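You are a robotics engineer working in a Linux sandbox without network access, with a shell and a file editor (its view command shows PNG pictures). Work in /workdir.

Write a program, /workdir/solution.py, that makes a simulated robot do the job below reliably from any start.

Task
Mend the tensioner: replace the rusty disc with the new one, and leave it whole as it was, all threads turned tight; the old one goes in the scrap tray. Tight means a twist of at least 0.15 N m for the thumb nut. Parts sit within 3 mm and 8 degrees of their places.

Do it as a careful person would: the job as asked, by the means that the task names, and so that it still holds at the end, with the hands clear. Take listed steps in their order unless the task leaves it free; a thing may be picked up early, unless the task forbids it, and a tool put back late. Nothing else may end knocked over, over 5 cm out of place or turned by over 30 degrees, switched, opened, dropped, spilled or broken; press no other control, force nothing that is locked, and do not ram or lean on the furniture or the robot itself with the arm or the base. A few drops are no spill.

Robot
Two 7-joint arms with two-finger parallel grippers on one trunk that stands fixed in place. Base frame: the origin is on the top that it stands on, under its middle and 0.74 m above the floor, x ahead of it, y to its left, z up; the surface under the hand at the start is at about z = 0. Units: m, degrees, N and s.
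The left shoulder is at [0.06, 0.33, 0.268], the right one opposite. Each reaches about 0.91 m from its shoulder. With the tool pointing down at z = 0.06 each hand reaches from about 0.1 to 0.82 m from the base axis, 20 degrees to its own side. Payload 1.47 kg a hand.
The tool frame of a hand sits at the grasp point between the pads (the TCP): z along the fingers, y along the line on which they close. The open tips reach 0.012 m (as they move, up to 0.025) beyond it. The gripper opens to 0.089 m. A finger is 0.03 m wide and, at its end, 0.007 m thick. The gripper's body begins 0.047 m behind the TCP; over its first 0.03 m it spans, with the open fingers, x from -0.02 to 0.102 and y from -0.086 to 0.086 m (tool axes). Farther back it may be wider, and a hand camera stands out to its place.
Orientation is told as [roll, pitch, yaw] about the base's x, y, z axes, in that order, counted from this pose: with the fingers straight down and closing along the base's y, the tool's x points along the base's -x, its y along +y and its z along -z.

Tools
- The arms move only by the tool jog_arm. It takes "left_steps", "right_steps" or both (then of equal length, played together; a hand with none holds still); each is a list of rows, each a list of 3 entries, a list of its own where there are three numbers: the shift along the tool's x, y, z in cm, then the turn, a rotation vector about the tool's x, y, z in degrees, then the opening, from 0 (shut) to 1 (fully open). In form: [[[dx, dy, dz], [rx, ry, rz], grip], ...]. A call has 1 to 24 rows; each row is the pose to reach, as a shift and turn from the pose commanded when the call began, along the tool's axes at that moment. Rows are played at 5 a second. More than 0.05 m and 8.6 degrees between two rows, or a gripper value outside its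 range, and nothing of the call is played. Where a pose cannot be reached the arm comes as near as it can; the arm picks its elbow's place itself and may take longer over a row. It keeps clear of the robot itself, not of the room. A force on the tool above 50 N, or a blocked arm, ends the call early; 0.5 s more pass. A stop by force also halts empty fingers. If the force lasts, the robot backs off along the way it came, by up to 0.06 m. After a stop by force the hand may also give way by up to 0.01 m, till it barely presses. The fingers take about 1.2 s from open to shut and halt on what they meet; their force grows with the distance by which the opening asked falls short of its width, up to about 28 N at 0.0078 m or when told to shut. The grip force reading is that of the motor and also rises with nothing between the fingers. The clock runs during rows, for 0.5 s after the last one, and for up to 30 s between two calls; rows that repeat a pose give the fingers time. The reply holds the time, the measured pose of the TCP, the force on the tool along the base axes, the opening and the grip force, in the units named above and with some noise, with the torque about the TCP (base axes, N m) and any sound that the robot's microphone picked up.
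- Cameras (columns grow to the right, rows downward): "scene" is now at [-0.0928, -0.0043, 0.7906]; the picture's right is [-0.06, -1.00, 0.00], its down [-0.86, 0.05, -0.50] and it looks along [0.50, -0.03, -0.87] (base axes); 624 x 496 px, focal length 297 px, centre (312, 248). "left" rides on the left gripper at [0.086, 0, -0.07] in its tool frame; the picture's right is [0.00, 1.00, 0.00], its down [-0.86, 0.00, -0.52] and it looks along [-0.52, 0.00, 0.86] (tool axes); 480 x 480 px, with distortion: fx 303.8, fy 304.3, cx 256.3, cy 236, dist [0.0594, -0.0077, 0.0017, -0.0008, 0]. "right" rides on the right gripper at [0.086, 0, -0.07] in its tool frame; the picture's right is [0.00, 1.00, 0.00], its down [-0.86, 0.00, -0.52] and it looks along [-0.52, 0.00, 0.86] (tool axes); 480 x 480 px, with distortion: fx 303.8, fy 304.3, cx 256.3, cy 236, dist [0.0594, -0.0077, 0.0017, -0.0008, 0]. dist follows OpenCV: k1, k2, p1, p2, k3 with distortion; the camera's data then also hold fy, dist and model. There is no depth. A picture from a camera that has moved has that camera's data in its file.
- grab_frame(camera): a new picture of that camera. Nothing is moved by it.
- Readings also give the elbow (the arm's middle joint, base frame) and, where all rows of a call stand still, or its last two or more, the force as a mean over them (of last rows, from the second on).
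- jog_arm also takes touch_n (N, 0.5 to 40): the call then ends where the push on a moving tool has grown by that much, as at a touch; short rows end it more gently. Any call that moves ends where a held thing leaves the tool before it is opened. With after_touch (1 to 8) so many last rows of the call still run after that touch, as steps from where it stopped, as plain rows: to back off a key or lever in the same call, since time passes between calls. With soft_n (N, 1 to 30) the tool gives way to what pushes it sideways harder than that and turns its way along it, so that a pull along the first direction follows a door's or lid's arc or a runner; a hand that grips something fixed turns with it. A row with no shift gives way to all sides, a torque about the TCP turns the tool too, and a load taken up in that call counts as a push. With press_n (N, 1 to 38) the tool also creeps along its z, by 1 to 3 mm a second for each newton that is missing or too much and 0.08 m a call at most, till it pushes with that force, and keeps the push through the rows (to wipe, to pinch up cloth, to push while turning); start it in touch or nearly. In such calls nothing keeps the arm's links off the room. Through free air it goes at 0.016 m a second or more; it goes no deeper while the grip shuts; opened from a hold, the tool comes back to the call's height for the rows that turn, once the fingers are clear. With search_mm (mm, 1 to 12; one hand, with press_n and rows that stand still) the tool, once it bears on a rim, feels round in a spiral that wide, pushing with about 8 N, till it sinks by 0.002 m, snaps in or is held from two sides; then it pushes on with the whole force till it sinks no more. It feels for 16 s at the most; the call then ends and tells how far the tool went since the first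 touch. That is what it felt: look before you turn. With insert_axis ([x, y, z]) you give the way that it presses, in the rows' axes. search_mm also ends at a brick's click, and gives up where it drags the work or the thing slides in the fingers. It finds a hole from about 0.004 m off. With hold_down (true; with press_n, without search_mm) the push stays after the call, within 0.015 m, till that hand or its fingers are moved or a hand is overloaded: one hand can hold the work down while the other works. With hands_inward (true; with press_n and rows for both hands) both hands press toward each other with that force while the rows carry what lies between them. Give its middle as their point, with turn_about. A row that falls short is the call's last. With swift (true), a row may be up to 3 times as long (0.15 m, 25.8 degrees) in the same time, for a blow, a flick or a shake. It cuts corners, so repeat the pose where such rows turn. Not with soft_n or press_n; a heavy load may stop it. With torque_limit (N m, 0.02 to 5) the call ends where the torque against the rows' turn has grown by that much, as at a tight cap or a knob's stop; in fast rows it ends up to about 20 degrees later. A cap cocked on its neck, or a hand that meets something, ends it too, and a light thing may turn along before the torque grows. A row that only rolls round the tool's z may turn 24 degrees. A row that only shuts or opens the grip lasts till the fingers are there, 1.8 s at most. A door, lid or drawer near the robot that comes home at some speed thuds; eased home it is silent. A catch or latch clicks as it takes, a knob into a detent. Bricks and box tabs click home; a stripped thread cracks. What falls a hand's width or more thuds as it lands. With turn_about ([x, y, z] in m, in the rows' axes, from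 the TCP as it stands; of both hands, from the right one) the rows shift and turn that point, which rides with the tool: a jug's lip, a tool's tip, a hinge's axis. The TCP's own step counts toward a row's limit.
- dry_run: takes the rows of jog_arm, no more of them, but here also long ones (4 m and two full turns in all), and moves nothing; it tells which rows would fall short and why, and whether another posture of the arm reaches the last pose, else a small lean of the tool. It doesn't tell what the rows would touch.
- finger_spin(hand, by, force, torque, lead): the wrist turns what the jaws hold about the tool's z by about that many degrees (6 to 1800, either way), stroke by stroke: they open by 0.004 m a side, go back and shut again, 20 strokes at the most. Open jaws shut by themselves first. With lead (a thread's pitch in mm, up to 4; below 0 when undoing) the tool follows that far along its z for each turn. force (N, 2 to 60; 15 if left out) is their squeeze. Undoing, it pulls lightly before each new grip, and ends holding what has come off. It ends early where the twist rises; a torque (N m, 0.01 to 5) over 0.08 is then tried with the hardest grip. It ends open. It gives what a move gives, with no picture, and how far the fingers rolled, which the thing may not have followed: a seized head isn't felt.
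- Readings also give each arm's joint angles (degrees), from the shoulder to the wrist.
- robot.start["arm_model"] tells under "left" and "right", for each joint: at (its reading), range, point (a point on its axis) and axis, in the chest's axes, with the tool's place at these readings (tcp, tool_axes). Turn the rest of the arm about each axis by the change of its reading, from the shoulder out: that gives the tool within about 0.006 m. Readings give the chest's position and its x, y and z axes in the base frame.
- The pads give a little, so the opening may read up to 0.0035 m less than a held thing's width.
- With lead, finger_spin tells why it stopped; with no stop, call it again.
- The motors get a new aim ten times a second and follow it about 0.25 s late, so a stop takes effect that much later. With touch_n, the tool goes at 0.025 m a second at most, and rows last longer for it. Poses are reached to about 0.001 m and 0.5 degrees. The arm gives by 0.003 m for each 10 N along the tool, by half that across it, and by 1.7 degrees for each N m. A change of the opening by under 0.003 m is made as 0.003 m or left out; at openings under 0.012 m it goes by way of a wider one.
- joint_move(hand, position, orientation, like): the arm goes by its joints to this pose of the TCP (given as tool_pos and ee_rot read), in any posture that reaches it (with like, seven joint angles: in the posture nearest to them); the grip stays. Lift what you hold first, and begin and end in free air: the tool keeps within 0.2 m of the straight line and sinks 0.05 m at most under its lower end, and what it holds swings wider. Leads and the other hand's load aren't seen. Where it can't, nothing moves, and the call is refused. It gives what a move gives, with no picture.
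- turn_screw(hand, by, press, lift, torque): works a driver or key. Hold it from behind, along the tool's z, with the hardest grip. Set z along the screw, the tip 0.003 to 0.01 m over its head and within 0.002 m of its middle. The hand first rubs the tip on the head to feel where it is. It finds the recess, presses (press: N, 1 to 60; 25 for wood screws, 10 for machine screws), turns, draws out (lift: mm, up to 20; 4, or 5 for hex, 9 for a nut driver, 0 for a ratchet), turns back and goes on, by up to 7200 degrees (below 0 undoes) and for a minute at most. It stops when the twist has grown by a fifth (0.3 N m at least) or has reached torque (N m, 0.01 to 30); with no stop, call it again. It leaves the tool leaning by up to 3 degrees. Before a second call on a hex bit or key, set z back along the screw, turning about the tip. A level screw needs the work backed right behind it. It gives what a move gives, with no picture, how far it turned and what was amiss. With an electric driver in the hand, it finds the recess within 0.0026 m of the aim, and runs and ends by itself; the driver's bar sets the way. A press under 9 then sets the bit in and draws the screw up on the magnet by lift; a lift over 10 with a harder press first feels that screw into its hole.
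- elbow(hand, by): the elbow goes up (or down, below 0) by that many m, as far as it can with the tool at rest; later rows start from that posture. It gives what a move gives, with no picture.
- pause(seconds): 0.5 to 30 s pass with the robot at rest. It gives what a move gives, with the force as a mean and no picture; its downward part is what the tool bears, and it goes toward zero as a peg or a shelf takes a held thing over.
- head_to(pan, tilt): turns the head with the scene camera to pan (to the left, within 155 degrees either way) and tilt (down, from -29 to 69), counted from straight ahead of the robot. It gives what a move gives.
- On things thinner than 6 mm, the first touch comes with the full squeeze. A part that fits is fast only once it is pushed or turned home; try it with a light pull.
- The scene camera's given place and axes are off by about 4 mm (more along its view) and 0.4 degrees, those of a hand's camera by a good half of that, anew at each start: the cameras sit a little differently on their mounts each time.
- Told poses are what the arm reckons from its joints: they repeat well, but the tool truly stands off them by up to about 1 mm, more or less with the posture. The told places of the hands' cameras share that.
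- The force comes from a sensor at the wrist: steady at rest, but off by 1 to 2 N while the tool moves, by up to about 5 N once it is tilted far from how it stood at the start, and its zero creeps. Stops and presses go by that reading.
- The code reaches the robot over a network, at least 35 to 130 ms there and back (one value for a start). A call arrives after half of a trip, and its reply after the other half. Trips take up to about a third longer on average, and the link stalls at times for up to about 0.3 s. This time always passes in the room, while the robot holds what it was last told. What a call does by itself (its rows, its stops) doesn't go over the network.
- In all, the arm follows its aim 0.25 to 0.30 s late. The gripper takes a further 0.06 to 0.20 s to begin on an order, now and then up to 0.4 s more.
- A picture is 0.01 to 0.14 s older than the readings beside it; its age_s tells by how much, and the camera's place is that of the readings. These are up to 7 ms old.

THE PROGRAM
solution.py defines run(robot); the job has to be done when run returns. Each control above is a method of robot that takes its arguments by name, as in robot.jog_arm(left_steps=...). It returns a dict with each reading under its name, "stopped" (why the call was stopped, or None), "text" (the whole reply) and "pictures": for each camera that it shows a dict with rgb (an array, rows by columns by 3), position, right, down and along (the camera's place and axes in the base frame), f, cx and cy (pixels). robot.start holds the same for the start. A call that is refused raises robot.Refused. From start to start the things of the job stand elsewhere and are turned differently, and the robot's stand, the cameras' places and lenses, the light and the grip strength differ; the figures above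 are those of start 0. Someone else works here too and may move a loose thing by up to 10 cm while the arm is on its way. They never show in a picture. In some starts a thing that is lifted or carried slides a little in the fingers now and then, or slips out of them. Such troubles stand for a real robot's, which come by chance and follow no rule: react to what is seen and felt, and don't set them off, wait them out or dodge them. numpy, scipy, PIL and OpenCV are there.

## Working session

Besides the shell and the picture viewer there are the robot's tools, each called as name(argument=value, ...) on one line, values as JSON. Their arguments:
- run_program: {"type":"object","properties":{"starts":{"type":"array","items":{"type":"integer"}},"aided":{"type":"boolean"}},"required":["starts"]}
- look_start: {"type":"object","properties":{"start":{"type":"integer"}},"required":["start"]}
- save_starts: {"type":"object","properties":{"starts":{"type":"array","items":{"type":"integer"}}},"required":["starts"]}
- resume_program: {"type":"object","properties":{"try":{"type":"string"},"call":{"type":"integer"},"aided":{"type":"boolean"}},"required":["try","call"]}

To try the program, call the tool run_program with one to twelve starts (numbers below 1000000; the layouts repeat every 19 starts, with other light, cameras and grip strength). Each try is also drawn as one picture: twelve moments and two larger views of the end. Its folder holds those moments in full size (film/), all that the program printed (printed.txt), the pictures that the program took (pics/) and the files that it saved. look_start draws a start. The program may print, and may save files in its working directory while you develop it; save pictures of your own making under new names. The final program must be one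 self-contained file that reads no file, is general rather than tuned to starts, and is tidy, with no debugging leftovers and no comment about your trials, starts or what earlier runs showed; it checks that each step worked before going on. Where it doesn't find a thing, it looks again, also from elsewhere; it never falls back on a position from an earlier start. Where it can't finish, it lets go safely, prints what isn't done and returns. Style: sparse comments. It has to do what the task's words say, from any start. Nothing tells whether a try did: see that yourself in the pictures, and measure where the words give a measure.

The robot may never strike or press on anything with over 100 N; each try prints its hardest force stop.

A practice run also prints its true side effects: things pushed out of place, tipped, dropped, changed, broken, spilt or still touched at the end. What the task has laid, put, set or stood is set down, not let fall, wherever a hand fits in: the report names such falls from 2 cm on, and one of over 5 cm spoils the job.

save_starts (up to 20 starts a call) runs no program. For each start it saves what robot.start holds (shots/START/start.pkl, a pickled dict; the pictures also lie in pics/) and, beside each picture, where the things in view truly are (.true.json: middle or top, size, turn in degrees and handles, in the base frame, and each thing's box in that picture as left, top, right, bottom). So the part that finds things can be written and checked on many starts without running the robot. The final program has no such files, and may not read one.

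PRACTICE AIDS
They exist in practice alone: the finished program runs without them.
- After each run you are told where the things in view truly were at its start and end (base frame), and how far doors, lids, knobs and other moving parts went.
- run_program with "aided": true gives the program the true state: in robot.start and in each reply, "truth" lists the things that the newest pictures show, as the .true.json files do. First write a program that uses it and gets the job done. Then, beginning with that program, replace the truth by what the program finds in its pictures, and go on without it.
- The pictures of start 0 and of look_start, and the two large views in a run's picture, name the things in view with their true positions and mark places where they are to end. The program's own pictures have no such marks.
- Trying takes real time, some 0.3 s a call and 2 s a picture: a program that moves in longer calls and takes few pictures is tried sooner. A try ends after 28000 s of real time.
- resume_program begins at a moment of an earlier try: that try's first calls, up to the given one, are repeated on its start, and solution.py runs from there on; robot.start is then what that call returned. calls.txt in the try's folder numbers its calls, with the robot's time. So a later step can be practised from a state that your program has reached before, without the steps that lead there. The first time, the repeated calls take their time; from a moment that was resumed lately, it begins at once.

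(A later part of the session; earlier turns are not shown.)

run_program(starts=[1,5,6,8,10,11,13,14], aided=true)

```text
start 1: the program ran to its end; ended at 389 s after 226 calls; force stops 0; side effects: none; picture: runs/009_start1/film.png
truly, at the start (base frame, m): tensioner block middle [0.179, 0.044, 0.048], turned -75.0 degrees; new disc middle [0.316, 0.081, 0.019], turned -63.0 degrees; number ring middle [0.179, 0.044, 0.082], turned -75.0 degrees; thumb nut middle [0.179, 0.044, 0.093], turned -75.0 degrees; scrap tray top [0.298, -0.033, 0.004], turned -90.0 degrees; tensioner leaflet middle [0.599, 0.138, 0.133], turned -86.0 degrees; parts board middle [0.358, 0.257, 0.013], turned 0.0 degrees; short frame clamp middle [0.438, 0.412, 0.007], turned -102.0 degrees; scrap tray middle [0.298, -0.033, 0.009], turned -90.0 degrees; long frame clamp middle [0.298, 0.412, 0.007], turned -2.0 degrees; spare disc holder middle [0.316, 0.081, 0.013], turned -63.0 degrees; patchwork strip middle [0.453, 0.587, 0.027], turned -90.0 degrees; border frame middle [0.313, 0.587, 0.018], turned -90.0 degrees
truly, at the end (base frame, m): tensioner block middle [0.182, 0.045, 0.048], turned -73.0 degrees; new disc middle [0.182, 0.045, 0.052], turned -55.0 degrees; spring cup middle [0.181, 0.045, 0.059], turned -76.0 degrees; number ring middle [0.182, 0.045, 0.082], turned -73.0 degrees; thumb nut middle [0.182, 0.045, 0.093], turned 173.0 degrees; rusty disc middle [0.3, -0.032, 0.007], turned -76.0 degrees; scrap tray top [0.298, -0.033, 0.004], turned -90.0 degrees; spare disc holder middle [0.316, 0.081, 0.013], turned -63.0 degrees; scrap tray middle [0.298, -0.033, 0.009], turned -90.0 degrees; tensioner leaflet middle [0.599, 0.138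, 0.133], turned -86.0 degrees; parts board middle [0.358, 0.257, 0.013], turned 0.0 degrees
END 389.4 True tight True scrapped True

start 5: the program ran to its end; ended at 406 s after 225 calls; force stops 0; side effects: none; picture: runs/009_start5/film.png
truly, at the start (base frame, m): tensioner block middle [0.313, 0.057, 0.048], turned -93.0 degrees; new disc middle [0.358, -0.127, 0.019], turned -84.0 degrees; spring cup middle [0.313, 0.057, 0.059], turned -93.0 degrees; number ring middle [0.313, 0.057, 0.082], turned -93.0 degrees; thumb nut middle [0.313, 0.057, 0.093], turned -93.0 degrees; rusty disc middle [0.313, 0.057, 0.053], turned -93.0 degrees; scrap tray top [0.248, -0.083, 0.004], turned -90.0 degrees; tensioner leaflet middle [0.55, 0.059, 0.133], turned -91.0 degrees; spare disc holder middle [0.358, -0.127, 0.013], turned -84.0 degrees; parts board middle [0.308, 0.207, 0.013], turned 0.0 degrees; scrap tray middle [0.248, -0.083, 0.009], turned -90.0 degrees; short frame clamp middle [0.388, 0.362, 0.007], turned -102.0 degrees; long frame clamp middle [0.248, 0.362, 0.007], turned -2.0 degrees; patchwork strip middle [0.403, 0.537, 0.027], turned -90.0 degrees
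truly, at the end (base frame, m): tensioner block middle [0.311, 0.06, 0.048], turned -93.0 degrees; new disc middle [0.311, 0.059, 0.052], turned -86.0 degrees; spring cup middle [0.311, 0.06, 0.059], turned -88.0 degrees; number ring middle [0.312, 0.059, 0.082], turned -91.0 degrees; thumb nut middle [0.311, 0.06, 0.093], turned 180.0 degrees; rusty disc middle [0.248, -0.082, 0.007], turned -112.0 degrees; scrap tray top [0.248, -0.083, 0.004], turned -90.0 degrees; tensioner leaflet middle [0.55, 0.059, 0.133], turned -91.0 degrees; scrap tray middle [0.248, -0.083, 0.009], turned -90.0 degrees; spare disc holder middle [0.358, -0.127, 0.013], turned -84.0 degrees; parts board middle [0.308, 0.207, 0.013], turned 0.0 degrees
END 406.2 True tight True scrapped True

start 6: the program ran to its end; ended at 381 s after 222 calls; force stops 0; side effects: none; picture: runs/009_start6/film.png
truly, at the start (base frame, m): tensioner block middle [0.303, 0.065, 0.048], turned -112.0 degrees; new disc middle [0.365, -0.103, 0.019], turned -127.0 degrees; spring cup middle [0.303, 0.065, 0.059], turned -112.0 degrees; number ring middle [0.303, 0.065, 0.082], turned -112.0 degrees; thumb nut middle [0.303, 0.065, 0.093], turned -112.0 degrees; rusty disc middle [0.303, 0.065, 0.053], turned -112.0 degrees; scrap tray top [0.248, -0.083, 0.004], turned -90.0 degrees; tensioner leaflet middle [0.569, -0.027, 0.133], turned -92.0 degrees; spare disc holder middle [0.365, -0.103, 0.013], turned -127.0 degrees; scrap tray middle [0.248, -0.083, 0.009], turned -90.0 degrees; parts board middle [0.308, 0.207, 0.013], turned 0.0 degrees; short frame clamp middle [0.388, 0.362, 0.007], turned -102.0 degrees; long frame clamp middle [0.248, 0.362, 0.007], turned -2.0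 degrees; patchwork strip middle [0.403, 0.537, 0.027], turned -90.0 degrees
truly, at the end (base frame, m): tensioner block middle [0.303, 0.066, 0.048], turned -113.0 degrees; new disc middle [0.304, 0.066, 0.052], turned -128.0 degrees; spring cup middle [0.303, 0.066, 0.059], turned -112.0 degrees; number ring middle [0.303, 0.065, 0.082], turned -112.0 degrees; thumb nut middle [0.303, 0.066, 0.093], turned 144.0 degrees; rusty disc middle [0.249, -0.082, 0.007], turned -133.0 degrees; scrap tray top [0.248, -0.083, 0.004], turned -90.0 degrees; tensioner leaflet middle [0.569, -0.027, 0.133], turned -92.0 degrees; spare disc holder middle [0.365, -0.103, 0.013], turned -127.0 degrees; scrap tray middle [0.248, -0.083, 0.009], turned -90.0 degrees; parts board middle [0.308, 0.207, 0.013], turned 0.0 degrees
END 381.3 True tight True scrapped True

start 8: the program ran to its end; ended at 414 s after 228 calls; force stops 0; side effects: none; picture: runs/009_start8/film.png
truly, at the start (base frame, m): tensioner block middle [0.315, 0.077, 0.048], turned -125.0 degrees; new disc middle [0.332, -0.051, 0.019], turned -74.0 degrees; spring cup middle [0.315, 0.077, 0.059], turned -125.0 degrees; number ring middle [0.315, 0.077, 0.082], turned -125.0 degrees; thumb nut middle [0.315, 0.077, 0.093], turned -125.0 degrees; rusty disc middle [0.315, 0.077, 0.053], turned -125.0 degrees; scrap tray top [0.198, -0.083, 0.004], turned -90.0 degrees; tensioner leaflet middle [0.519, 0.043, 0.133], turned -88.0 degrees; spare disc holder middle [0.332, -0.051, 0.013], turned -74.0 degrees; short frame clamp middle [0.338, 0.362, 0.007], turned -102.0 degrees; parts board middle [0.258, 0.207, 0.013], turned 0.0 degrees; scrap tray middle [0.198, -0.083, 0.009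], turned -90.0 degrees; long frame clamp middle [0.198, 0.362, 0.007], turned -2.0 degrees; patchwork strip middle [0.353, 0.537, 0.027], turned -90.0 degrees; border frame middle [0.213, 0.537, 0.018], turned -90.0 degrees
truly, at the end (base frame, m): tensioner block middle [0.315, 0.076, 0.048], turned -122.0 degrees; new disc middle [0.316, 0.076, 0.052], turned -85.0 degrees; spring cup middle [0.315, 0.076, 0.059], turned -136.0 degrees; number ring middle [0.315, 0.076, 0.082], turned 173.0 degrees; thumb nut middle [0.315, 0.076, 0.093], turned -119.0 degrees; rusty disc middle [0.197, -0.085, 0.007], turned -138.0 degrees; scrap tray top [0.198, -0.083, 0.004], turned -90.0 degrees; tensioner leaflet middle [0.519, 0.043, 0.133], turned -88.0 degrees; spare disc holder middle [0.332, -0.051, 0.013], turned -74.0 degrees; scrap tray middle [0.198, -0.083, 0.009], turned -90.0 degrees; parts board middle [0.258, 0.207, 0.013], turned 0.0 degrees
END 413.7 True tight True scrapped True

start 10: the program ran to its end; ended at 387 s after 220 calls; force stops 0; side effects: none; picture: runs/009_start10/film.png
truly, at the start (base frame, m): tensioner block middle [0.298, 0.053, 0.048], turned -64.0 degrees; new disc middle [0.369, -0.137, 0.019], turned -61.0 degrees; spring cup middle [0.298, 0.053, 0.059], turned -64.0 degrees; tension spring middle [0.298, 0.053, 0.068], turned -64.0 degrees; number ring middle [0.298, 0.053, 0.082], turned -64.0 degrees; thumb nut middle [0.298, 0.053, 0.093], turned -64.0 degrees; rusty disc middle [0.298, 0.053, 0.053], turned -64.0 degrees; scrap tray top [0.248, -0.083, 0.004], turned -90.0 degrees; spare disc holder middle [0.369, -0.137, 0.013], turned -61.0 degrees; tensioner leaflet middle [0.532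, 0.076, 0.133], turned -90.0 degrees; parts board middle [0.308, 0.207, 0.013], turned 0.0 degrees; short frame clamp middle [0.388, 0.362, 0.007], turned -102.0 degrees; scrap tray middle [0.248, -0.083, 0.009], turned -90.0 degrees; long frame clamp middle [0.248, 0.362, 0.007], turned -2.0 degrees; patchwork strip middle [0.403, 0.537, 0.027], turned -90.0 degrees; border frame middle [0.263, 0.537, 0.018], turned -90.0 degrees
truly, at the end (base frame, m): tensioner block middle [0.3, 0.054, 0.048], turned -64.0 degrees; new disc middle [0.3, 0.054, 0.052], turned -61.0 degrees; spring cup middle [0.3, 0.054, 0.059], turned -64.0 degrees; number ring middle [0.299, 0.053, 0.082], turned -64.0 degrees; thumb nut middle [0.3, 0.054, 0.093], turned -169.0 degrees; rusty disc middle [0.249, -0.082, 0.007], turned -83.0 degrees; scrap tray top [0.248, -0.083, 0.004], turned -90.0 degrees; tensioner leaflet middle [0.532, 0.076, 0.133], turned -90.0 degrees; scrap tray middle [0.248, -0.083, 0.009], turned -90.0 degrees; spare disc holder middle [0.369, -0.137, 0.013], turned -61.0 degrees; parts board middle [0.308, 0.207, 0.013], turned 0.0 degrees
END 386.9 True tight True scrapped True

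start 11: the program ran to its end; ended at 401 s after 224 calls; force stops 0; side effects: none; picture: runs/009_start11/film.png
truly, at the start (base frame, m): tensioner block middle [0.264, 0.07, 0.048], turned -59.0 degrees; new disc middle [0.325, -0.084, 0.019], turned -100.0 degrees; spring cup middle [0.264, 0.07, 0.059], turned -59.0 degrees; number ring middle [0.264, 0.07, 0.082], turned -59.0 degrees; thumb nut middle [0.264, 0.07, 0.093], turned -59.0 degrees; rusty disc middle [0.264, 0.07, 0.053], turned -59.0 degrees; scrap tray top [0.198, -0.083, 0.004], turned -90.0 degrees; tensioner leaflet middle [0.513, 0.095, 0.133], turned -88.0 degrees; spare disc holder middle [0.325, -0.084, 0.013], turned -100.0 degrees; parts board middle [0.258, 0.207, 0.013], turned 0.0 degrees; short frame clamp middle [0.338, 0.362, 0.007], turned -102.0 degrees; scrap tray middle [0.198, -0.083, 0.009], turned -90.0 degrees; long frame clamp middle [0.198, 0.362, 0.007], turned -2.0 degrees; patchwork strip middle [0.353, 0.537, 0.027], turned -90.0 degrees
truly, at the end (base frame, m): tensioner block middle [0.265, 0.072, 0.048], turned -62.0 degrees; new disc middle [0.266, 0.072, 0.052], turned -108.0 degrees; spring cup middle [0.266, 0.072, 0.059], turned -58.0 degrees; number ring middle [0.265, 0.072, 0.082], turned -61.0 degrees; thumb nut middle [0.265, 0.072, 0.093], turned -179.0 degrees; rusty disc middle [0.197, -0.082, 0.007], turned -75.0 degrees; scrap tray top [0.198, -0.083, 0.004], turned -90.0 degrees; tensioner leaflet middle [0.513, 0.095, 0.133], turned -88.0 degrees; spare disc holder middle [0.325, -0.084, 0.013], turned -100.0 degrees; scrap tray middle [0.198, -0.083, 0.009], turned -90.0 degrees; parts board middle [0.258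, 0.207, 0.013], turned 0.0 degrees; short frame clamp middle [0.338, 0.362, 0.007], turned -102.0 degrees
END 401.0 True tight True scrapped True

start 13: the program ran to its end; ended at 408 s after 224 calls; force stops 0; side effects: none; picture: runs/009_start13/film.png
truly, at the start (base frame, m): tensioner block middle [0.222, 0.125, 0.048], turned -149.0 degrees; new disc middle [0.33, -0.054, 0.019], turned -102.0 degrees; number ring middle [0.222, 0.125, 0.082], turned -148.0 degrees; thumb nut middle [0.222, 0.125, 0.093], turned -149.0 degrees; scrap tray top [0.198, -0.033, 0.004], turned -90.0 degrees; tensioner leaflet middle [0.501, 0.181, 0.133], turned -92.0 degrees; short frame clamp middle [0.338, 0.412, 0.007], turned -102.0 degrees; spare disc holder middle [0.33, -0.054, 0.013], turned -102.0 degrees; parts board middle [0.258, 0.257, 0.013], turned 0.0 degrees; long frame clamp middle [0.198, 0.412, 0.007], turned -2.0 degrees; patchwork strip middle [0.353, 0.587, 0.027], turned -90.0 degrees; border frame middle [0.213, 0.587, 0.018], turned -90.0 degrees; scrap tray middle [0.198, -0.033, 0.009], turned -90.0 degrees
truly, at the end (base frame, m): tensioner block middle [0.224, 0.128, 0.048], turned -150.0 degrees; new disc middle [0.225, 0.128, 0.052], turned -106.0 degrees; spring cup middle [0.225, 0.128, 0.059], turned -150.0 degrees; number ring middle [0.225, 0.128, 0.082], turned -150.0 degrees; thumb nut middle [0.224, 0.128, 0.093], turned 92.0 degrees; rusty disc middle [0.199, -0.033, 0.007], turned -166.0 degrees; scrap tray top [0.198, -0.033, 0.004], turned -90.0 degrees; spare disc holder middle [0.33, -0.054, 0.013], turned -102.0 degrees; tensioner leaflet middle [0.501, 0.181, 0.133], turned -92.0 degrees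; scrap tray middle [0.198, -0.033, 0.009], turned -90.0 degrees; parts board middle [0.258, 0.257, 0.013], turned 0.0 degrees
END 408.0 True tight True scrapped True

start 14: the program ran to its end; ended at 405 s after 220 calls; force stops 0; side effects: none; picture: runs/009_start14/film.png
truly, at the start (base frame, m): tensioner block middle [0.374, 0.084, 0.048], turned -125.0 degrees; new disc middle [0.346, -0.149, 0.019], turned -97.0 degrees; spring cup middle [0.374, 0.084, 0.059], turned -125.0 degrees; tension spring middle [0.374, 0.084, 0.068], turned -125.0 degrees; number ring middle [0.374, 0.084, 0.082], turned -125.0 degrees; thumb nut middle [0.374, 0.084, 0.093], turned -125.0 degrees; rusty disc middle [0.374, 0.084, 0.053], turned -125.0 degrees; scrap tray top [0.248, -0.083, 0.004], turned -90.0 degrees; spare disc holder middle [0.346, -0.149, 0.013], turned -97.0 degrees; tensioner leaflet middle [0.564, 0.076, 0.133], turned -94.0 degrees; parts board middle [0.308, 0.207, 0.013], turned 0.0 degrees; scrap tray middle [0.248, -0.083, 0.009], turned -90.0 degrees; short frame clamp middle [0.388, 0.362, 0.007], turned -102.0 degrees; long frame clamp middle [0.248, 0.362, 0.007], turned -2.0 degrees; patchwork strip middle [0.403, 0.537, 0.027], turned -90.0 degrees; border frame middle [0.263, 0.537, 0.018], turned -90.0 degrees
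truly, at the end (base frame, m): tensioner block middle [0.374, 0.084, 0.048], turned -125.0 degrees; new disc middle [0.374, 0.084, 0.052], turned -98.0 degrees; spring cup middle [0.374, 0.084, 0.059], turned -125.0 degrees; number ring middle [0.374, 0.084, 0.082], turned -122.0 degrees; thumb nut middle [0.374, 0.084, 0.093], turned -121.0 degrees; rusty disc middle [0.248, -0.081, 0.007], turned -144.0 degrees; scrap tray top [0.248, -0.083, 0.004], turned -90.0 degrees; tensioner leaflet middle [0.564, 0.076, 0.133], turned -94.0 degrees; scrap tray middle [0.248, -0.083, 0.009], turned -90.0 degrees; spare disc holder middle [0.346, -0.149, 0.013], turned -97.0 degrees; parts board middle [0.308, 0.207, 0.013], turned 0.0 degrees
END 404.9 True tight True scrapped True
```

```bash
cd /workdir && ls && ls runs | head -80 && cat src/a_vision.py src/b_models.py
```

```text
__pycache__
dev
pics
runs
shots
solution.py
src
start0
v
002_start0
003_start0
004_start0
005_start1
005_start12
006_start1
006_start2
006_start3
006_start4
006_start5
006_start6
006_start7
006_start8
007_start2
007_start9
008_start9
009_start1
009_start10
009_start11
009_start13
009_start14
009_start5
009_start6
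009_start8
import numpy as np
import cv2
from scipy.optimize import least_squares
from scipy.spatial.transform import Rotation as Rot

MM = 0.001
UP = np.array([0.0, 0.0, 1.0])


def unit(v):
    return v / np.maximum(np.linalg.norm(v, axis=-1, keepdims=True), 1e-12)


def at(xy, z):
    return np.array([xy[0], xy[1], z], float)


def turned(yaw):
    return Rot.from_euler('z', yaw, degrees=True).as_matrix()


def sample(image, uv):
    """Bilinear samples at pixel places of any leading shape; zero outside."""
    flat = uv.reshape(-1, 2).astype(np.float32)
    n = len(flat)
    flat = np.concatenate([flat, np.zeros((-n % 256, 2), np.float32)]).reshape(-1, 256, 2)
    out = cv2.remap(image, flat, None, cv2.INTER_LINEAR)
    return out.reshape((-1,) + image.shape[2:])[:n].reshape(uv.shape[:-1] + image.shape[2:])


class Shot:
    """A picture with its camera, corrected by the measured error of the mount."""

    def __init__(self, pic, mount, white=1.0, gap=0.0888):
        self.pic, self.gap = pic, gap
        self.rgb = (pic['rgb'] / white).astype(np.float32)
        self.level = np.median(self.rgb[:270]) + 4
        self.tone = np.sqrt(self.rgb + 4) * 16
        self.tensors = {}
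        self.mount(mount)

    def mount(self, error):
        axes = np.array([self.pic['right'], self.pic['down'], self.pic['along']], float)
        self.eye = np.array(self.pic['position'], float) + error[:3] @ axes
        self.axes = Rot.from_rotvec(error[3:]).as_matrix() @ axes

    def project(self, points):
        p = self.pic
        c = (points - self.eye) @ self.axes.T
        depth = np.maximum(c[..., 2], 1e-3)
        x, y = np.clip(c[..., 0] / depth, -1.5, 1.5), np.clip(c[..., 1] / depth, -1.5, 1.5)
        k1, k2, p1, p2, k3 = p.get('dist', np.zeros(5))
        r = x * x + y * y
        g = 1 + r * (k1 + r * (k2 + r * k3))
        u = x * g + 2 * p1 * x * y + p2 * (r + 2 * x * x)
        v = y * g + 2 * p2 * x * y + p1 * (r + 2 * y * y)
        return np.stack([p['f'] * u + p['cx'], p.get('fy', p['f']) * v + p['cy']], -1)

    def sees(self, points):
        """Whether points lie in the picture and clear of the fingers."""
        u, v = np.moveaxis(self.project(points), -1, 0)
        rows, cols = self.rgb.shape[:2]
        clear = (v < self.pic['cy'] + 40) | (np.abs(u - self.pic['cx']) < 1200 * self.gap - 10)
        return (u > 3) & (u < cols - 4) & (v > 3) & (v < rows - 4) & clear

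    def colour(self, points):
        """Log of red over green, log of blue over green, and brightness against the table."""
        r, g, b = np.moveaxis(sample(self.rgb, self.project(points)) + 4, -1, 0)
        return np.log(r / g), np.log(b / g), (r + g + b) / 3 / self.level

    def trace(self, points, tangents):
        uv = self.project(points)
        t = unit(self.project(points + 1e-4 * tangents) - uv)
        return uv, np.stack([t[..., 1], -t[..., 0]], -1)

    def tensor(self, blur):
        """Edge direction as a doubled angle, near unit length wherever an edge is clear."""
        if blur not in self.tensors:
            image = cv2.GaussianBlur(self.tone, (0, 0), 0.8)
            gx, gy = (cv2.Sobel(image, cv2.CV_32F, *d, scale=1 / 8) for d in ((1, 0), (0, 1)))
            t = np.dstack([(gx * gx - gy * gy).sum(2), (2 * gx * gy).sum(2), (gx * gx + gy * gy).sum(2)])
            t = cv2.GaussianBlur(t, (0, 0), blur)
            self.tensors[blur] = t[..., :2] / (t[..., 2:] + 4 * np.median(t[..., 2]) + 12)
        return self.tensors[blur]

    def support(self, points, tangents, blur=0.6):
        """How well each outline point lies on an edge that runs its way: -1 to 1."""
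        uv, n = self.trace(points, tangents)
        t = sample(self.tensor(blur), uv)
        return t[..., 0] * (n[..., 0] ** 2 - n[..., 1] ** 2) + t[..., 1] * 2 * n[..., 0] * n[..., 1]

    def snap(self, points, tangents, span):
        """The edge next to each outline point: place, normal and weight."""
        uv, n = self.trace(points, tangents)
        s = np.arange(-span - 1, span + 1.01, 0.25)
        side = np.stack([-n[:, 1], n[:, 0]], -1)
        line = uv[:, None] + s[None, :, None] * n[:, None]
        profile = sum(sample(self.rgb, line + k * side[:, None]) for k in (-1, 0, 1)) / 3
        profile = cv2.GaussianBlur(profile, (0, 0), sigmaX=2, sigmaY=0.01)
        slope = np.linalg.norm(profile[:, 2:] - profile[:, :-2], axis=2) * 2
        s = s[1:-1]
        peak = np.zeros_like(slope)
        peak[:, 1:-1] = slope[:, 1:-1] * (slope[:, 1:-1] >= np.maximum(slope[:, :-2], slope[:, 2:]))
        peak *= np.abs(s) <= span
        k = np.clip(np.argmax(np.sqrt(peak) * np.exp(-0.5 * (s / span) ** 2), 1), 1, len(s) - 2)
        i = np.arange(len(k))
        a, b, c = slope[i, k - 1], slope[i, k], slope[i, k + 1]
        shift = s[k] + 0.125 * np.clip((a - c) / np.minimum(a - 2 * b + c, -1e-6), -1, 1)
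        inside = (uv > 6).all(1) & (uv < np.array(self.rgb.shape[1::-1]) - 6).all(1)
        return uv + shift[:, None] * n, n, inside * peak[i, k] ** 2 / (peak[i, k] ** 2 + 80)


def arcs(spec, foot, axis, eye):
    """Points and tangents on circles round an axis.

    Each row of spec is radius and height in mm, and the range of angles on both sides of the
    direction towards the eye.
    """
    r, h, phi = [], [], []
    for radius, height, start, end in spec:
        n = (end - start) // (8 if radius > 6 else 15)
        a = np.radians(start + (np.arange(n) + 0.5) * (end - start) / n)
        phi += [a, -a]
        r += [np.full(2 * n, radius * MM)]
        h += [np.full(2 * n, height * MM)]
    r, h, phi = (np.concatenate(v)[:, None] for v in (r, h, phi))
    foot, axis = np.asarray(foot, float)[..., None, :], np.asarray(axis, float)[..., None, :]
    side = unit(np.cross(axis, eye - foot))
    near = np.cross(side, axis)
    points = foot + h * axis + r * (np.cos(phi) * near + np.sin(phi) * side)
    return points, np.cos(phi) * side - np.sin(phi) * near


def fit(outlines, guess, spread, spans=(2.5, 1.5, 1.2)):
    """Fit parameters so that outlines(parameters), a list of (shot, points, tangents), lie on edges."""
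    guess, spread = np.array(guess, float), np.array(spread, float)
    x, eye = np.zeros(len(guess)), np.eye(len(guess))

    def pixels(x):
        return np.concatenate([shot.project(p) for shot, p, _ in outlines(guess + x * spread)])

    for span in spans:
        edges = [shot.snap(p, t, span) for shot, p, t in outlines(guess + x * spread)]
        uv, n, weight = (np.concatenate(v) for v in zip(*edges))
        now = pixels(x)
        off = ((now - uv) * n).sum(1)
        slopes = np.stack([((pixels(x + 0.01 * e) - now) * n).sum(1) * 100 for e in eye], 1)
        step = np.zeros(len(x))
        for scale in (span, span / 2, 0.5, 0.4, 0.4, 0.4):
            w = weight / (0.16 + (0.4 * (off + slopes @ step) / scale) ** 2)
            step = -np.linalg.solve(slopes.T @ (slopes * w[:, None]) + eye, slopes.T @ (w * off) + x)
        x += step
    return guess + x * spread


def grid(centre, half, step, z):
    d = np.arange(-half, half + step / 2, step)
    x, y = np.meshgrid(centre[0] + d, centre[1] + d)
    return np.stack([x.ravel(), y.ravel(), np.full(x.size, z)], -1)
def green(r, b, light):
    return (r < -0.11) & (r > -0.7) & (b < -0.06) & (light < 1.3)


def blue(r, b, light):
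    return (b > 0.35) & (r < -0.1)


def red(r, b, light):
    return (r > 0.55) & (b > -0.3)


def rust(r, b, light):
    return (r > 0.3) & (b < -0.2)


def brass(r, b, light):
    return (r - b > 0.65) & (r > -0.05)


def black(r, b, light):
    return (light < 0.42) & (np.abs(r) < 0.5) & (np.abs(r - b) < 0.65) & ~green(r, b, light)


def steel(r, b, light):
    return (np.abs(r) < 0.2) & (b < 0.2) & (b > -0.4) & (light > 0.35)


class Part:
    """A round part, in mm: seat is its foot's height on the post, tips the fingertips' over its foot.

    patch is where its colour shows; above, below and held are its outlines, as in arcs().
    """

    def __init__(self, name, radius, height, seat, tips, paint, patch, above, below=None, held=None):
        self.name, self.paint, self.patch = name, paint, patch
        self.radius, self.height, self.seat, self.tips = radius * MM, height * MM, seat * MM, tips * MM
        self.above, self.below, self.held = above, below or above, held or above

    def facing(self, foot, axis, eye):
        """The outline that an eye sees, with the foot and axis that it is drawn from."""
        if axis @ (eye - foot.reshape(-1, 3).mean(0)) < self.height / 2:
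            return self.below, foot + self.height * axis, -axis
        return self.above, foot, axis

    def outline(self, shot, foot, axis=UP, spec=None):
        usual, foot, axis = self.facing(foot, axis, shot.eye)
        return arcs(spec or usual, foot, axis, shot.eye)

    def score(self, shot, foot, axis=UP, spec=None, blur=0.6):
        edges = shot.support(*self.outline(shot, foot, axis, spec), blur).mean(-1)
        paint = self.paint(*shot.colour(self.outline(shot, foot, axis, self.patch)[0])).mean(-1)
        return edges - np.maximum(0.7 - paint, 0)

    def locate(self, shot, near, half, axis=UP, spec=None):
        """Its foot, at near's height and within half of it, and how well it matches there."""
        foot = np.array(near, float)
        for half, step, blur in ((half, 1.2 * MM, 1.2), (1.5 * MM, 0.3 * MM, 0.6)):
            feet = grid(foot, half, step, foot[2])
            foot = feet[np.argmax(self.score(shot, feet, axis, spec, blur))]
        xy = fit(lambda x: [(shot, *self.outline(shot, at(x, foot[2]), axis, spec))], foot[:2], [MM, MM], (1.5, 1.2))
        return at(xy, foot[2]), float(self.score(shot, foot, axis, spec))


DISC_FACE = [(10, 5, 0, 150)]
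DISC_BELOW = [(16, 3, 85, 180), (16, 0, 0, 85), (3.3, 5, 0, 180)]
LOWER = Part('lower disc', 16, 5, 45, 0, steel, [(10, 4, 0, 150)], [(16, 3, 85, 165), (16, 0.4, 0, 85)])
OLD = Part('rusty disc', 16, 5, 50, 0, rust, DISC_FACE,
           [(16, 5, 70, 180), (16, 2.3, 0, 70), (3.3, 5, 0, 180)], DISC_BELOW)
NEW = Part('new disc', 16, 5, 50, -4, steel, DISC_FACE, [(16, 5, 0, 180), (3.3, 5, 0, 180)], DISC_BELOW)
CUP = Part('spring cup', 12.5, 9, 55, 1.3, brass, [(12.5, 4.5, 0, 70)],
           above=[(12.4, 0.3, 0, 85), (12.4, 8.8, 80, 125), (10.3, 9, 0, 90)],
           below=[(12.4, 9, 0, 180), (3.3, 9, 0, 180), (12.4, 0.3, 0, 85)],
           held=[(12.4, 0.3, 0, 65), (10.3, 9, 0, 80), (12.4, 8.8, 0, 120)])
SPRING = Part('spring', 8.5, 20, 58, 7, steel, [(8.5, 12, 0, 60), (8.5, 16, 0, 60)],
              [(8.2, 19, 90, 180), (8.4, 17, 0, 60), (8.4, 13, 0, 60)])
RING = Part('number ring', 17.5, 9, 78, 1.2, black, [(17.5, 4.5, 0, 70)],
            above=[(17.2, 8.8, 85, 180), (17.3, 0.4, 0, 85)],
            held=[(17.2, 8.8, 125, 180), (17.3, 0.4, 0, 60)])
NUT = Part('thumb nut', 12, 12, 87, 2.2, steel, [(7.5, 12, 0, 180)],
           above=[(11.6, 12, 0, 180), (3.25, 12, 0, 180), (12, 0.7, 0, 80)],
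           held=[(11.6, 12, 0, 60), (11.6, 12, 120, 180), (3.25, 12, 0, 180), (12, 0.7, 0, 55)])
MENDED = [NEW, CUP, SPRING, RING, NUT]
POST_TOP = 96 * MM
PITCH = 1 * MM


def find_post(shot, near, half):
    """The post's place from the fixed lower disc's near edge, which stands out against the block."""
    xy, edge = np.array(near[:2], float), [(16, 45.3, 0, 80)]
    for half, step in ((half, MM), (1.2 * MM, 0.3 * MM)):
        feet = grid(xy, half, step, 0)
        outer, inner = (green(*shot.colour(arcs([(r, 45.3, 0, 80)], feet, UP, shot.eye)[0])).mean(-1)
                        for r in (17.5, 15.0))
        score = (shot.support(*arcs(edge, feet, UP, shot.eye)).mean(-1) + outer - inner) / 2
        xy = feet[np.argmax(score), :2]
    return fit(lambda x: [(shot, *arcs(edge, at(x, 0), UP, shot.eye))], xy, [MM, MM], (1.2, 1.0)), score.max()


def bare_table(shot, points):
    smooth = np.log(cv2.GaussianBlur(shot.rgb, (0, 0), 1.3) + 10)
    slope = np.sqrt(sum(cv2.Sobel(smooth, cv2.CV_32F, *d, scale=1 / 8) ** 2 for d in ((1, 0), (0, 1))).mean(2))
    uv = shot.project(points)
    r, g, b = np.moveaxis(sample(smooth, uv), -1, 0)
    light = np.exp(g) / (shot.level + 6)
    return (sample(slope, uv) < 0.035) & (np.abs(r - g) < 0.1) & (np.abs(b - g) < 0.1) & (light > 0.5)


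class Slab:
    """A coloured box on the table; sizes in mm."""

    def __init__(self, name, length, width, height, paint):
        self.name, self.paint = name, paint
        self.half, self.height = np.array([length, width]) * MM / 2, height * MM
        self.xy, self.yaw = None, 0.0

    def outside(self, points):
        """Distance from its edge, negative within."""
        local = (np.asarray(points)[..., :2] - self.xy) @ turned(self.yaw)[:2, :2]
        return (np.abs(local) - self.half).max(-1)

    def candidates(self, shot, near, half, count=1):
        """The best matches of its top face as (score, xy, yaw)."""
        step, reach = 2 * MM, 40
        points = grid(near, half + reach * step, step, self.height * 0.8)
        n = int(round(np.sqrt(len(points))))
        mask = (self.paint(*shot.colour(points)) & shot.sees(points)).reshape(n, n).astype(np.float32)
        offsets = grid((0, 0), reach * step, step, 0)
        best, yaws = np.zeros((n, n), np.float32), np.zeros((n, n))
        for yaw in range(0, 180, 4):
            out = (np.abs(offsets @ turned(yaw))[:, :2] - self.half).max(1).reshape(2 * reach + 1, -1)
            inside, border = (out < 0) & (out > -0.012), (out > 0.002) & (out < 0.014)
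            score = cv2.filter2D(mask, -1, inside / inside.sum() - border / border.sum())
            yaws[score > best] = yaw
            best = np.maximum(best, score)
        found, best = [], best.ravel()
        for _ in range(count):
            i = np.argmax(best)
            found.append((float(best[i]), points[i, :2], yaws.flat[i]))
            best[np.linalg.norm(points - points[i], axis=1) < 0.05] = 0
        return found

    def place(self, xy, yaw):
        self.xy, self.yaw = np.array(xy[:2], float), self.yaw + (yaw - self.yaw + 90) % 180 - 90
```

```bash
cd /workdir && cat src/c_arm.py src/d_table.py
```

```text
OPEN = 0.0888
DOWN = np.diag([-1.0, 1.0, -1.0])


class Trouble(Exception):
    """A step failed in a way that another go may mend."""


class Dropped(Trouble):
    pass


class GiveUp(Exception):
    pass


def attitude(yaw, lean=0.0):
    """Tool axes; a positive lean tips the hand's body away from its camera side."""
    return turned(yaw) @ Rot.from_euler('y', lean, degrees=True).as_matrix() @ DOWN


def reach(gap):
    """How far the fingertips stand beyond the TCP; they swing on links."""
    return np.sqrt(0.055 ** 2 - (gap / 2 - 0.0089) ** 2) - 0.030


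def hand_points(gap):
    """Points on the hand's lower surfaces, in the tool frame."""
    tip = reach(gap)
    profile = [(gap / 2, tip), (gap / 2 + 0.007, tip), (gap / 2 + 0.013, tip - 0.012), (gap / 2 + 0.02, tip - 0.028),
               (gap / 2 + 0.03, tip - 0.04), (gap / 2 + 0.04, -0.035), (0.075, -0.047)]
    points = [(x, s * y, z) for y, z in profile for s in (-1, 1) for x in np.linspace(-0.015, 0.015, 5)]
    points += [(x, y, -0.047) for x in np.linspace(-0.02, 0.102, 12) for y in np.linspace(-0.045, 0.045, 9)]
    points += [(0.055 * np.cos(a), 0.055 * np.sin(a), z) for a in np.radians(range(0, 360, 15))
               for z in (-0.085, -0.13, -0.18)]
    return np.array(points)


class Arm:
    """One arm; pos, rot and gap are what it was last told."""

    def __init__(self, robot, side):
        self.robot, self.side, self.reply = robot, side, robot.start
        self.model = robot.start['arm_model'][side]
        self.chest = np.array(robot.start['chest position'])
        self.pos, self.rot = self.measured()
        self.gap, self.width = OPEN, None

    def read(self, name):
        return np.array(self.reply[f'{self.side}_{name}'])

    def measured(self):
        return self.read('tool_pos'), Rot.from_euler('xyz', self.read('ee_rot'), degrees=True).as_matrix() @ DOWN

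    def bearing(self, xy):
        """Direction from the shoulder; the wrist turns from about 5 to 355 degrees beyond it."""
        d = np.asarray(xy)[:2] - (self.chest + self.model['point'][0])[:2]
        return np.degrees(np.arctan2(d[1], d[0]))

    @property
    def yaw(self):
        low = self.bearing(self.pos)
        return (np.degrees(np.arctan2(-self.rot[0, 1], self.rot[1, 1])) - low) % 360 + low

    @property
    def lean(self):
        return np.degrees(np.arctan2(self.rot[2, 0], -self.rot[2, 2]))

    def forward(self, joints):
        rot, shift = np.eye(3), np.zeros(3)
        for point, axis, zero, angle in zip(self.model['point'], self.model['axis'], self.model['at'], joints):
            turn = Rot.from_rotvec(unit(np.array(axis)) * np.radians(angle - zero)).as_matrix()
            rot, shift = rot @ turn, rot @ (point - turn @ point) + shift
        return rot @ self.model['tcp'] + shift + self.chest, rot @ np.array(self.model['tool_axes']).T

    def joints_for(self, pos, rot):
        """Joint angles with the elbow upright."""
        def misfit(joints):
            p, r = self.forward(joints)
            return np.r_[(p - pos) * 10, Rot.from_matrix(r.T @ rot).as_rotvec(), joints[2] * 0.01]

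        limits = np.array(self.model['range']).T + [[2], [-2]]
        return least_squares(misfit, [-self.bearing(pos), -15, 0, 130, 0, 60, -100], bounds=limits).x

    def swing(self, joints):
        pos, rot = self.forward(joints)
        angles = Rot.from_matrix(rot @ DOWN).as_euler('xyz', degrees=True)
        self.reply = self.robot.joint_move(hand=self.side, position=pos.tolist(), orientation=angles.tolist(),
                                           like=[float(q) for q in joints])
        self.pos, self.rot = self.measured() if self.reply['stopped'] else (pos, rot)
        return self.reply['stopped']

    def send(self, rows, pos, rot, **options):
        """Play rows that end at pos and rot; returns why they stopped short, if they did."""
        self.reply = self.robot.jog_arm(**{f'{self.side}_steps': rows}, **options)
        stopped = self.reply['stopped']
        self.pos, self.rot = self.measured() if stopped or 'press_n' in options else (pos, rot)
        if self.width and self.read('finger_gap') < self.width - 4 * MM:
            raise Dropped('it slipped from the fingers')
        return stopped

    def play(self, way, **options):
        for i in range(0, len(way), 20):
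            rows = [[(self.rot.T @ (p - self.pos) * 100).tolist(),
                     Rot.from_matrix(self.rot.T @ r).as_rotvec(degrees=True).tolist(), self.gap / OPEN]
                    for p, r in way[i:i + 20]]
            stopped = self.send(rows, *way[i:i + 20][-1], **options)
            if stopped:
                return stopped
        return None

    def line(self, pos, yaw=None, lean=None, step=0.03, point=np.zeros(3)):
        """Poses that take a point of the tool frame straight to pos."""
        start = np.r_[self.pos + self.rot @ point, self.yaw, self.lean]
        change = np.r_[pos, start[3] if yaw is None else yaw, start[4] if lean is None else lean] - start
        n = int(max(np.linalg.norm(change[:3]) / step, np.linalg.norm(change[3:]) / 7)) + 1
        states = [start + change * (i + 1) / n for i in range(n)]
        return [(s[:3] - attitude(*s[3:]) @ point, attitude(*s[3:])) for s in states]

    def move(self, *target, **how):
        self.follow(self.line(*target, **how))

    def follow(self, way):
        stopped = self.play(way + way[-1:])
        if stopped:
            raise Trouble(stopped)
        if np.linalg.norm(self.measured()[0] - self.pos) > 5 * MM:
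            self.pos, self.rot = self.measured()
            raise Trouble('the arm fell short')

    def feel(self, pos, force=2.0, step=3 * MM, point=np.zeros(3)):
        """Go to pos slowly; returns whether something was touched on the way."""
        return bool(self.play(self.line(pos, step=step, point=point), touch_n=force))

    def roll(self, angle, advance=0.0, rate=24, **options):
        """Turn about the tool's z, clockwise seen from behind, and follow along it."""
        n = int(np.ceil(abs(angle) / rate))
        rows = [[[0, 0, advance * 100 * (i + 1) / n], [0, 0, angle * (i + 1) / n], self.gap / OPEN] for i in range(n)]
        return self.send(rows, self.pos + self.rot[:, 2] * advance, self.rot @ turned(angle), **options)

    def turn_to(self, yaw):
        if abs(yaw - self.yaw) > 0.5 and self.roll(self.yaw - yaw):
            raise Trouble(self.reply['stopped'])

    def press(self, force, **options):
        return self.send([[[0, 0, 0], [0, 0, 0], self.gap / OPEN]] * 4, self.pos, self.rot, press_n=force, **options)

    def fingers(self, gap):
        self.width, self.gap = None, min(gap, OPEN)
        self.play([(self.pos, self.rot)])

    def grip(self, part):
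        self.fingers(0)
        if abs(self.read('finger_gap') - 2 * part.radius + 0.5 * MM) > 2.5 * MM:
            raise Trouble(f'the fingers did not close on the {part.name}')
        self.width = float(self.read('finger_gap'))
class Table:
    """What stands where, as far as it has been seen."""

    CELL, MIDDLE, HALF = 2 * MM, (0.33, 0.03), 0.36

    def __init__(self):
        self.block = Slab('tensioner block', 100, 80, 25, green)
        self.holder = Slab('disc holder', 70, 70, 8, blue)
        self.tray = Slab('scrap tray', 100, 80, 18, red)
        self.stack = [LOWER, OLD, CUP, SPRING, RING, NUT]
        self.loose = {}
        self.cells = grid(self.MIDDLE, self.HALF, self.CELL, 0)
        self.shape = (int(round(np.sqrt(len(self.cells)))),) * 2
        self.free = self.clear = self.wall = None

    def lookup(self, image, points):
        return sample(image, (np.asarray(points)[..., :2] - self.cells[0, :2]) / self.CELL)

    def distance(self, mask):
        return cv2.distanceTransform(mask.reshape(self.shape).astype(np.uint8), cv2.DIST_L2, 5) * self.CELL

    def chart(self, shots):
        """Map the bare table and, the first time, the things that are no part of the job."""
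        seen = np.any([shot.sees(self.cells) for shot in shots], 0)
        bare = np.any([shot.sees(self.cells) & bare_table(shot, self.cells) for shot in shots], 0)
        _, labels, stats, _ = cv2.connectedComponentsWithStats((self.distance(bare) > 0.012).astype(np.uint8))
        wide = (labels > 0) & (stats[labels, cv2.CC_STAT_AREA] > 1000)
        bare = (self.distance(~wide) < 0.013).ravel()
        self.free = self.distance(bare)
        if self.clear is None:
            ours = np.any([slab.outside(self.cells) < 0.03 for slab in (self.block, self.holder, self.tray)], 0)
            other = seen & ~bare & ~ours
            self.clear = self.distance(~other)
            # The leaflet is the one wide thing beyond the block; it leans back.
            beyond = other & (self.cells[:, 0] > self.block.xy[0] + 0.05) & (np.abs(self.cells[:, 1] - 0.05) < 0.2)
            rows = beyond.reshape(self.shape).sum(0)
            front = self.cells[np.argmax(rows > 60), 0] if rows.max() > 60 else np.inf
            self.wall = front

    def floor(self, points):
        """Height of the flat surface that a part would rest on."""
        inside = [slab.outside(points) < 0 for slab in (self.block, self.holder, self.tray)]
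        return np.select(inside, [self.block.height, self.holder.height, 4 * MM], 0.0)

    def height(self, points, margin, skip=()):
        """An upper bound on the height of whatever stands within margin of the points."""
        xy = points[..., :2]
        other = self.lookup(self.clear, points) < margin + MM
        inside = np.abs(xy - self.MIDDLE).max(-1) < self.HALF - 0.01
        levels = [0.026 * (other & inside), 1.7 * (xy[..., 0] + margin - self.wall).clip(0, 0.16)]
        levels += [slab.height * (slab.outside(xy) < margin) for slab in (self.block, self.holder)]
        edge = self.tray.outside(xy)
        levels.append(np.where(edge > -0.008 - margin, self.tray.height, 4 * MM) * (edge < margin))
        columns = [(self.block.xy, 3 * MM, POST_TOP), (self.holder.xy, 9 * MM, 0.016), (self.holder.xy, 2 * MM, 0.025)]
        columns += [(self.block.xy, part.radius, part.seat + part.height) for part in self.stack if part not in skip]
        for part, (foot, axis) in self.loose.items():
            if part not in skip:
                middle, flat = foot + axis * part.height / 2, abs(axis[2]) > 0.9
                columns.append((middle[:2], part.radius + (0 if flat else 4 * MM),
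                                middle[2] + (part.height / 2 if flat else part.radius)))
        levels += [top * (np.linalg.norm(xy - place, axis=-1) < radius + margin) for place, radius, top in columns]
        return np.max(levels, 0)

    def room(self, points, margin, skip=()):
        return (points[..., 2] - self.height(points, margin, skip)).min(-1)
```

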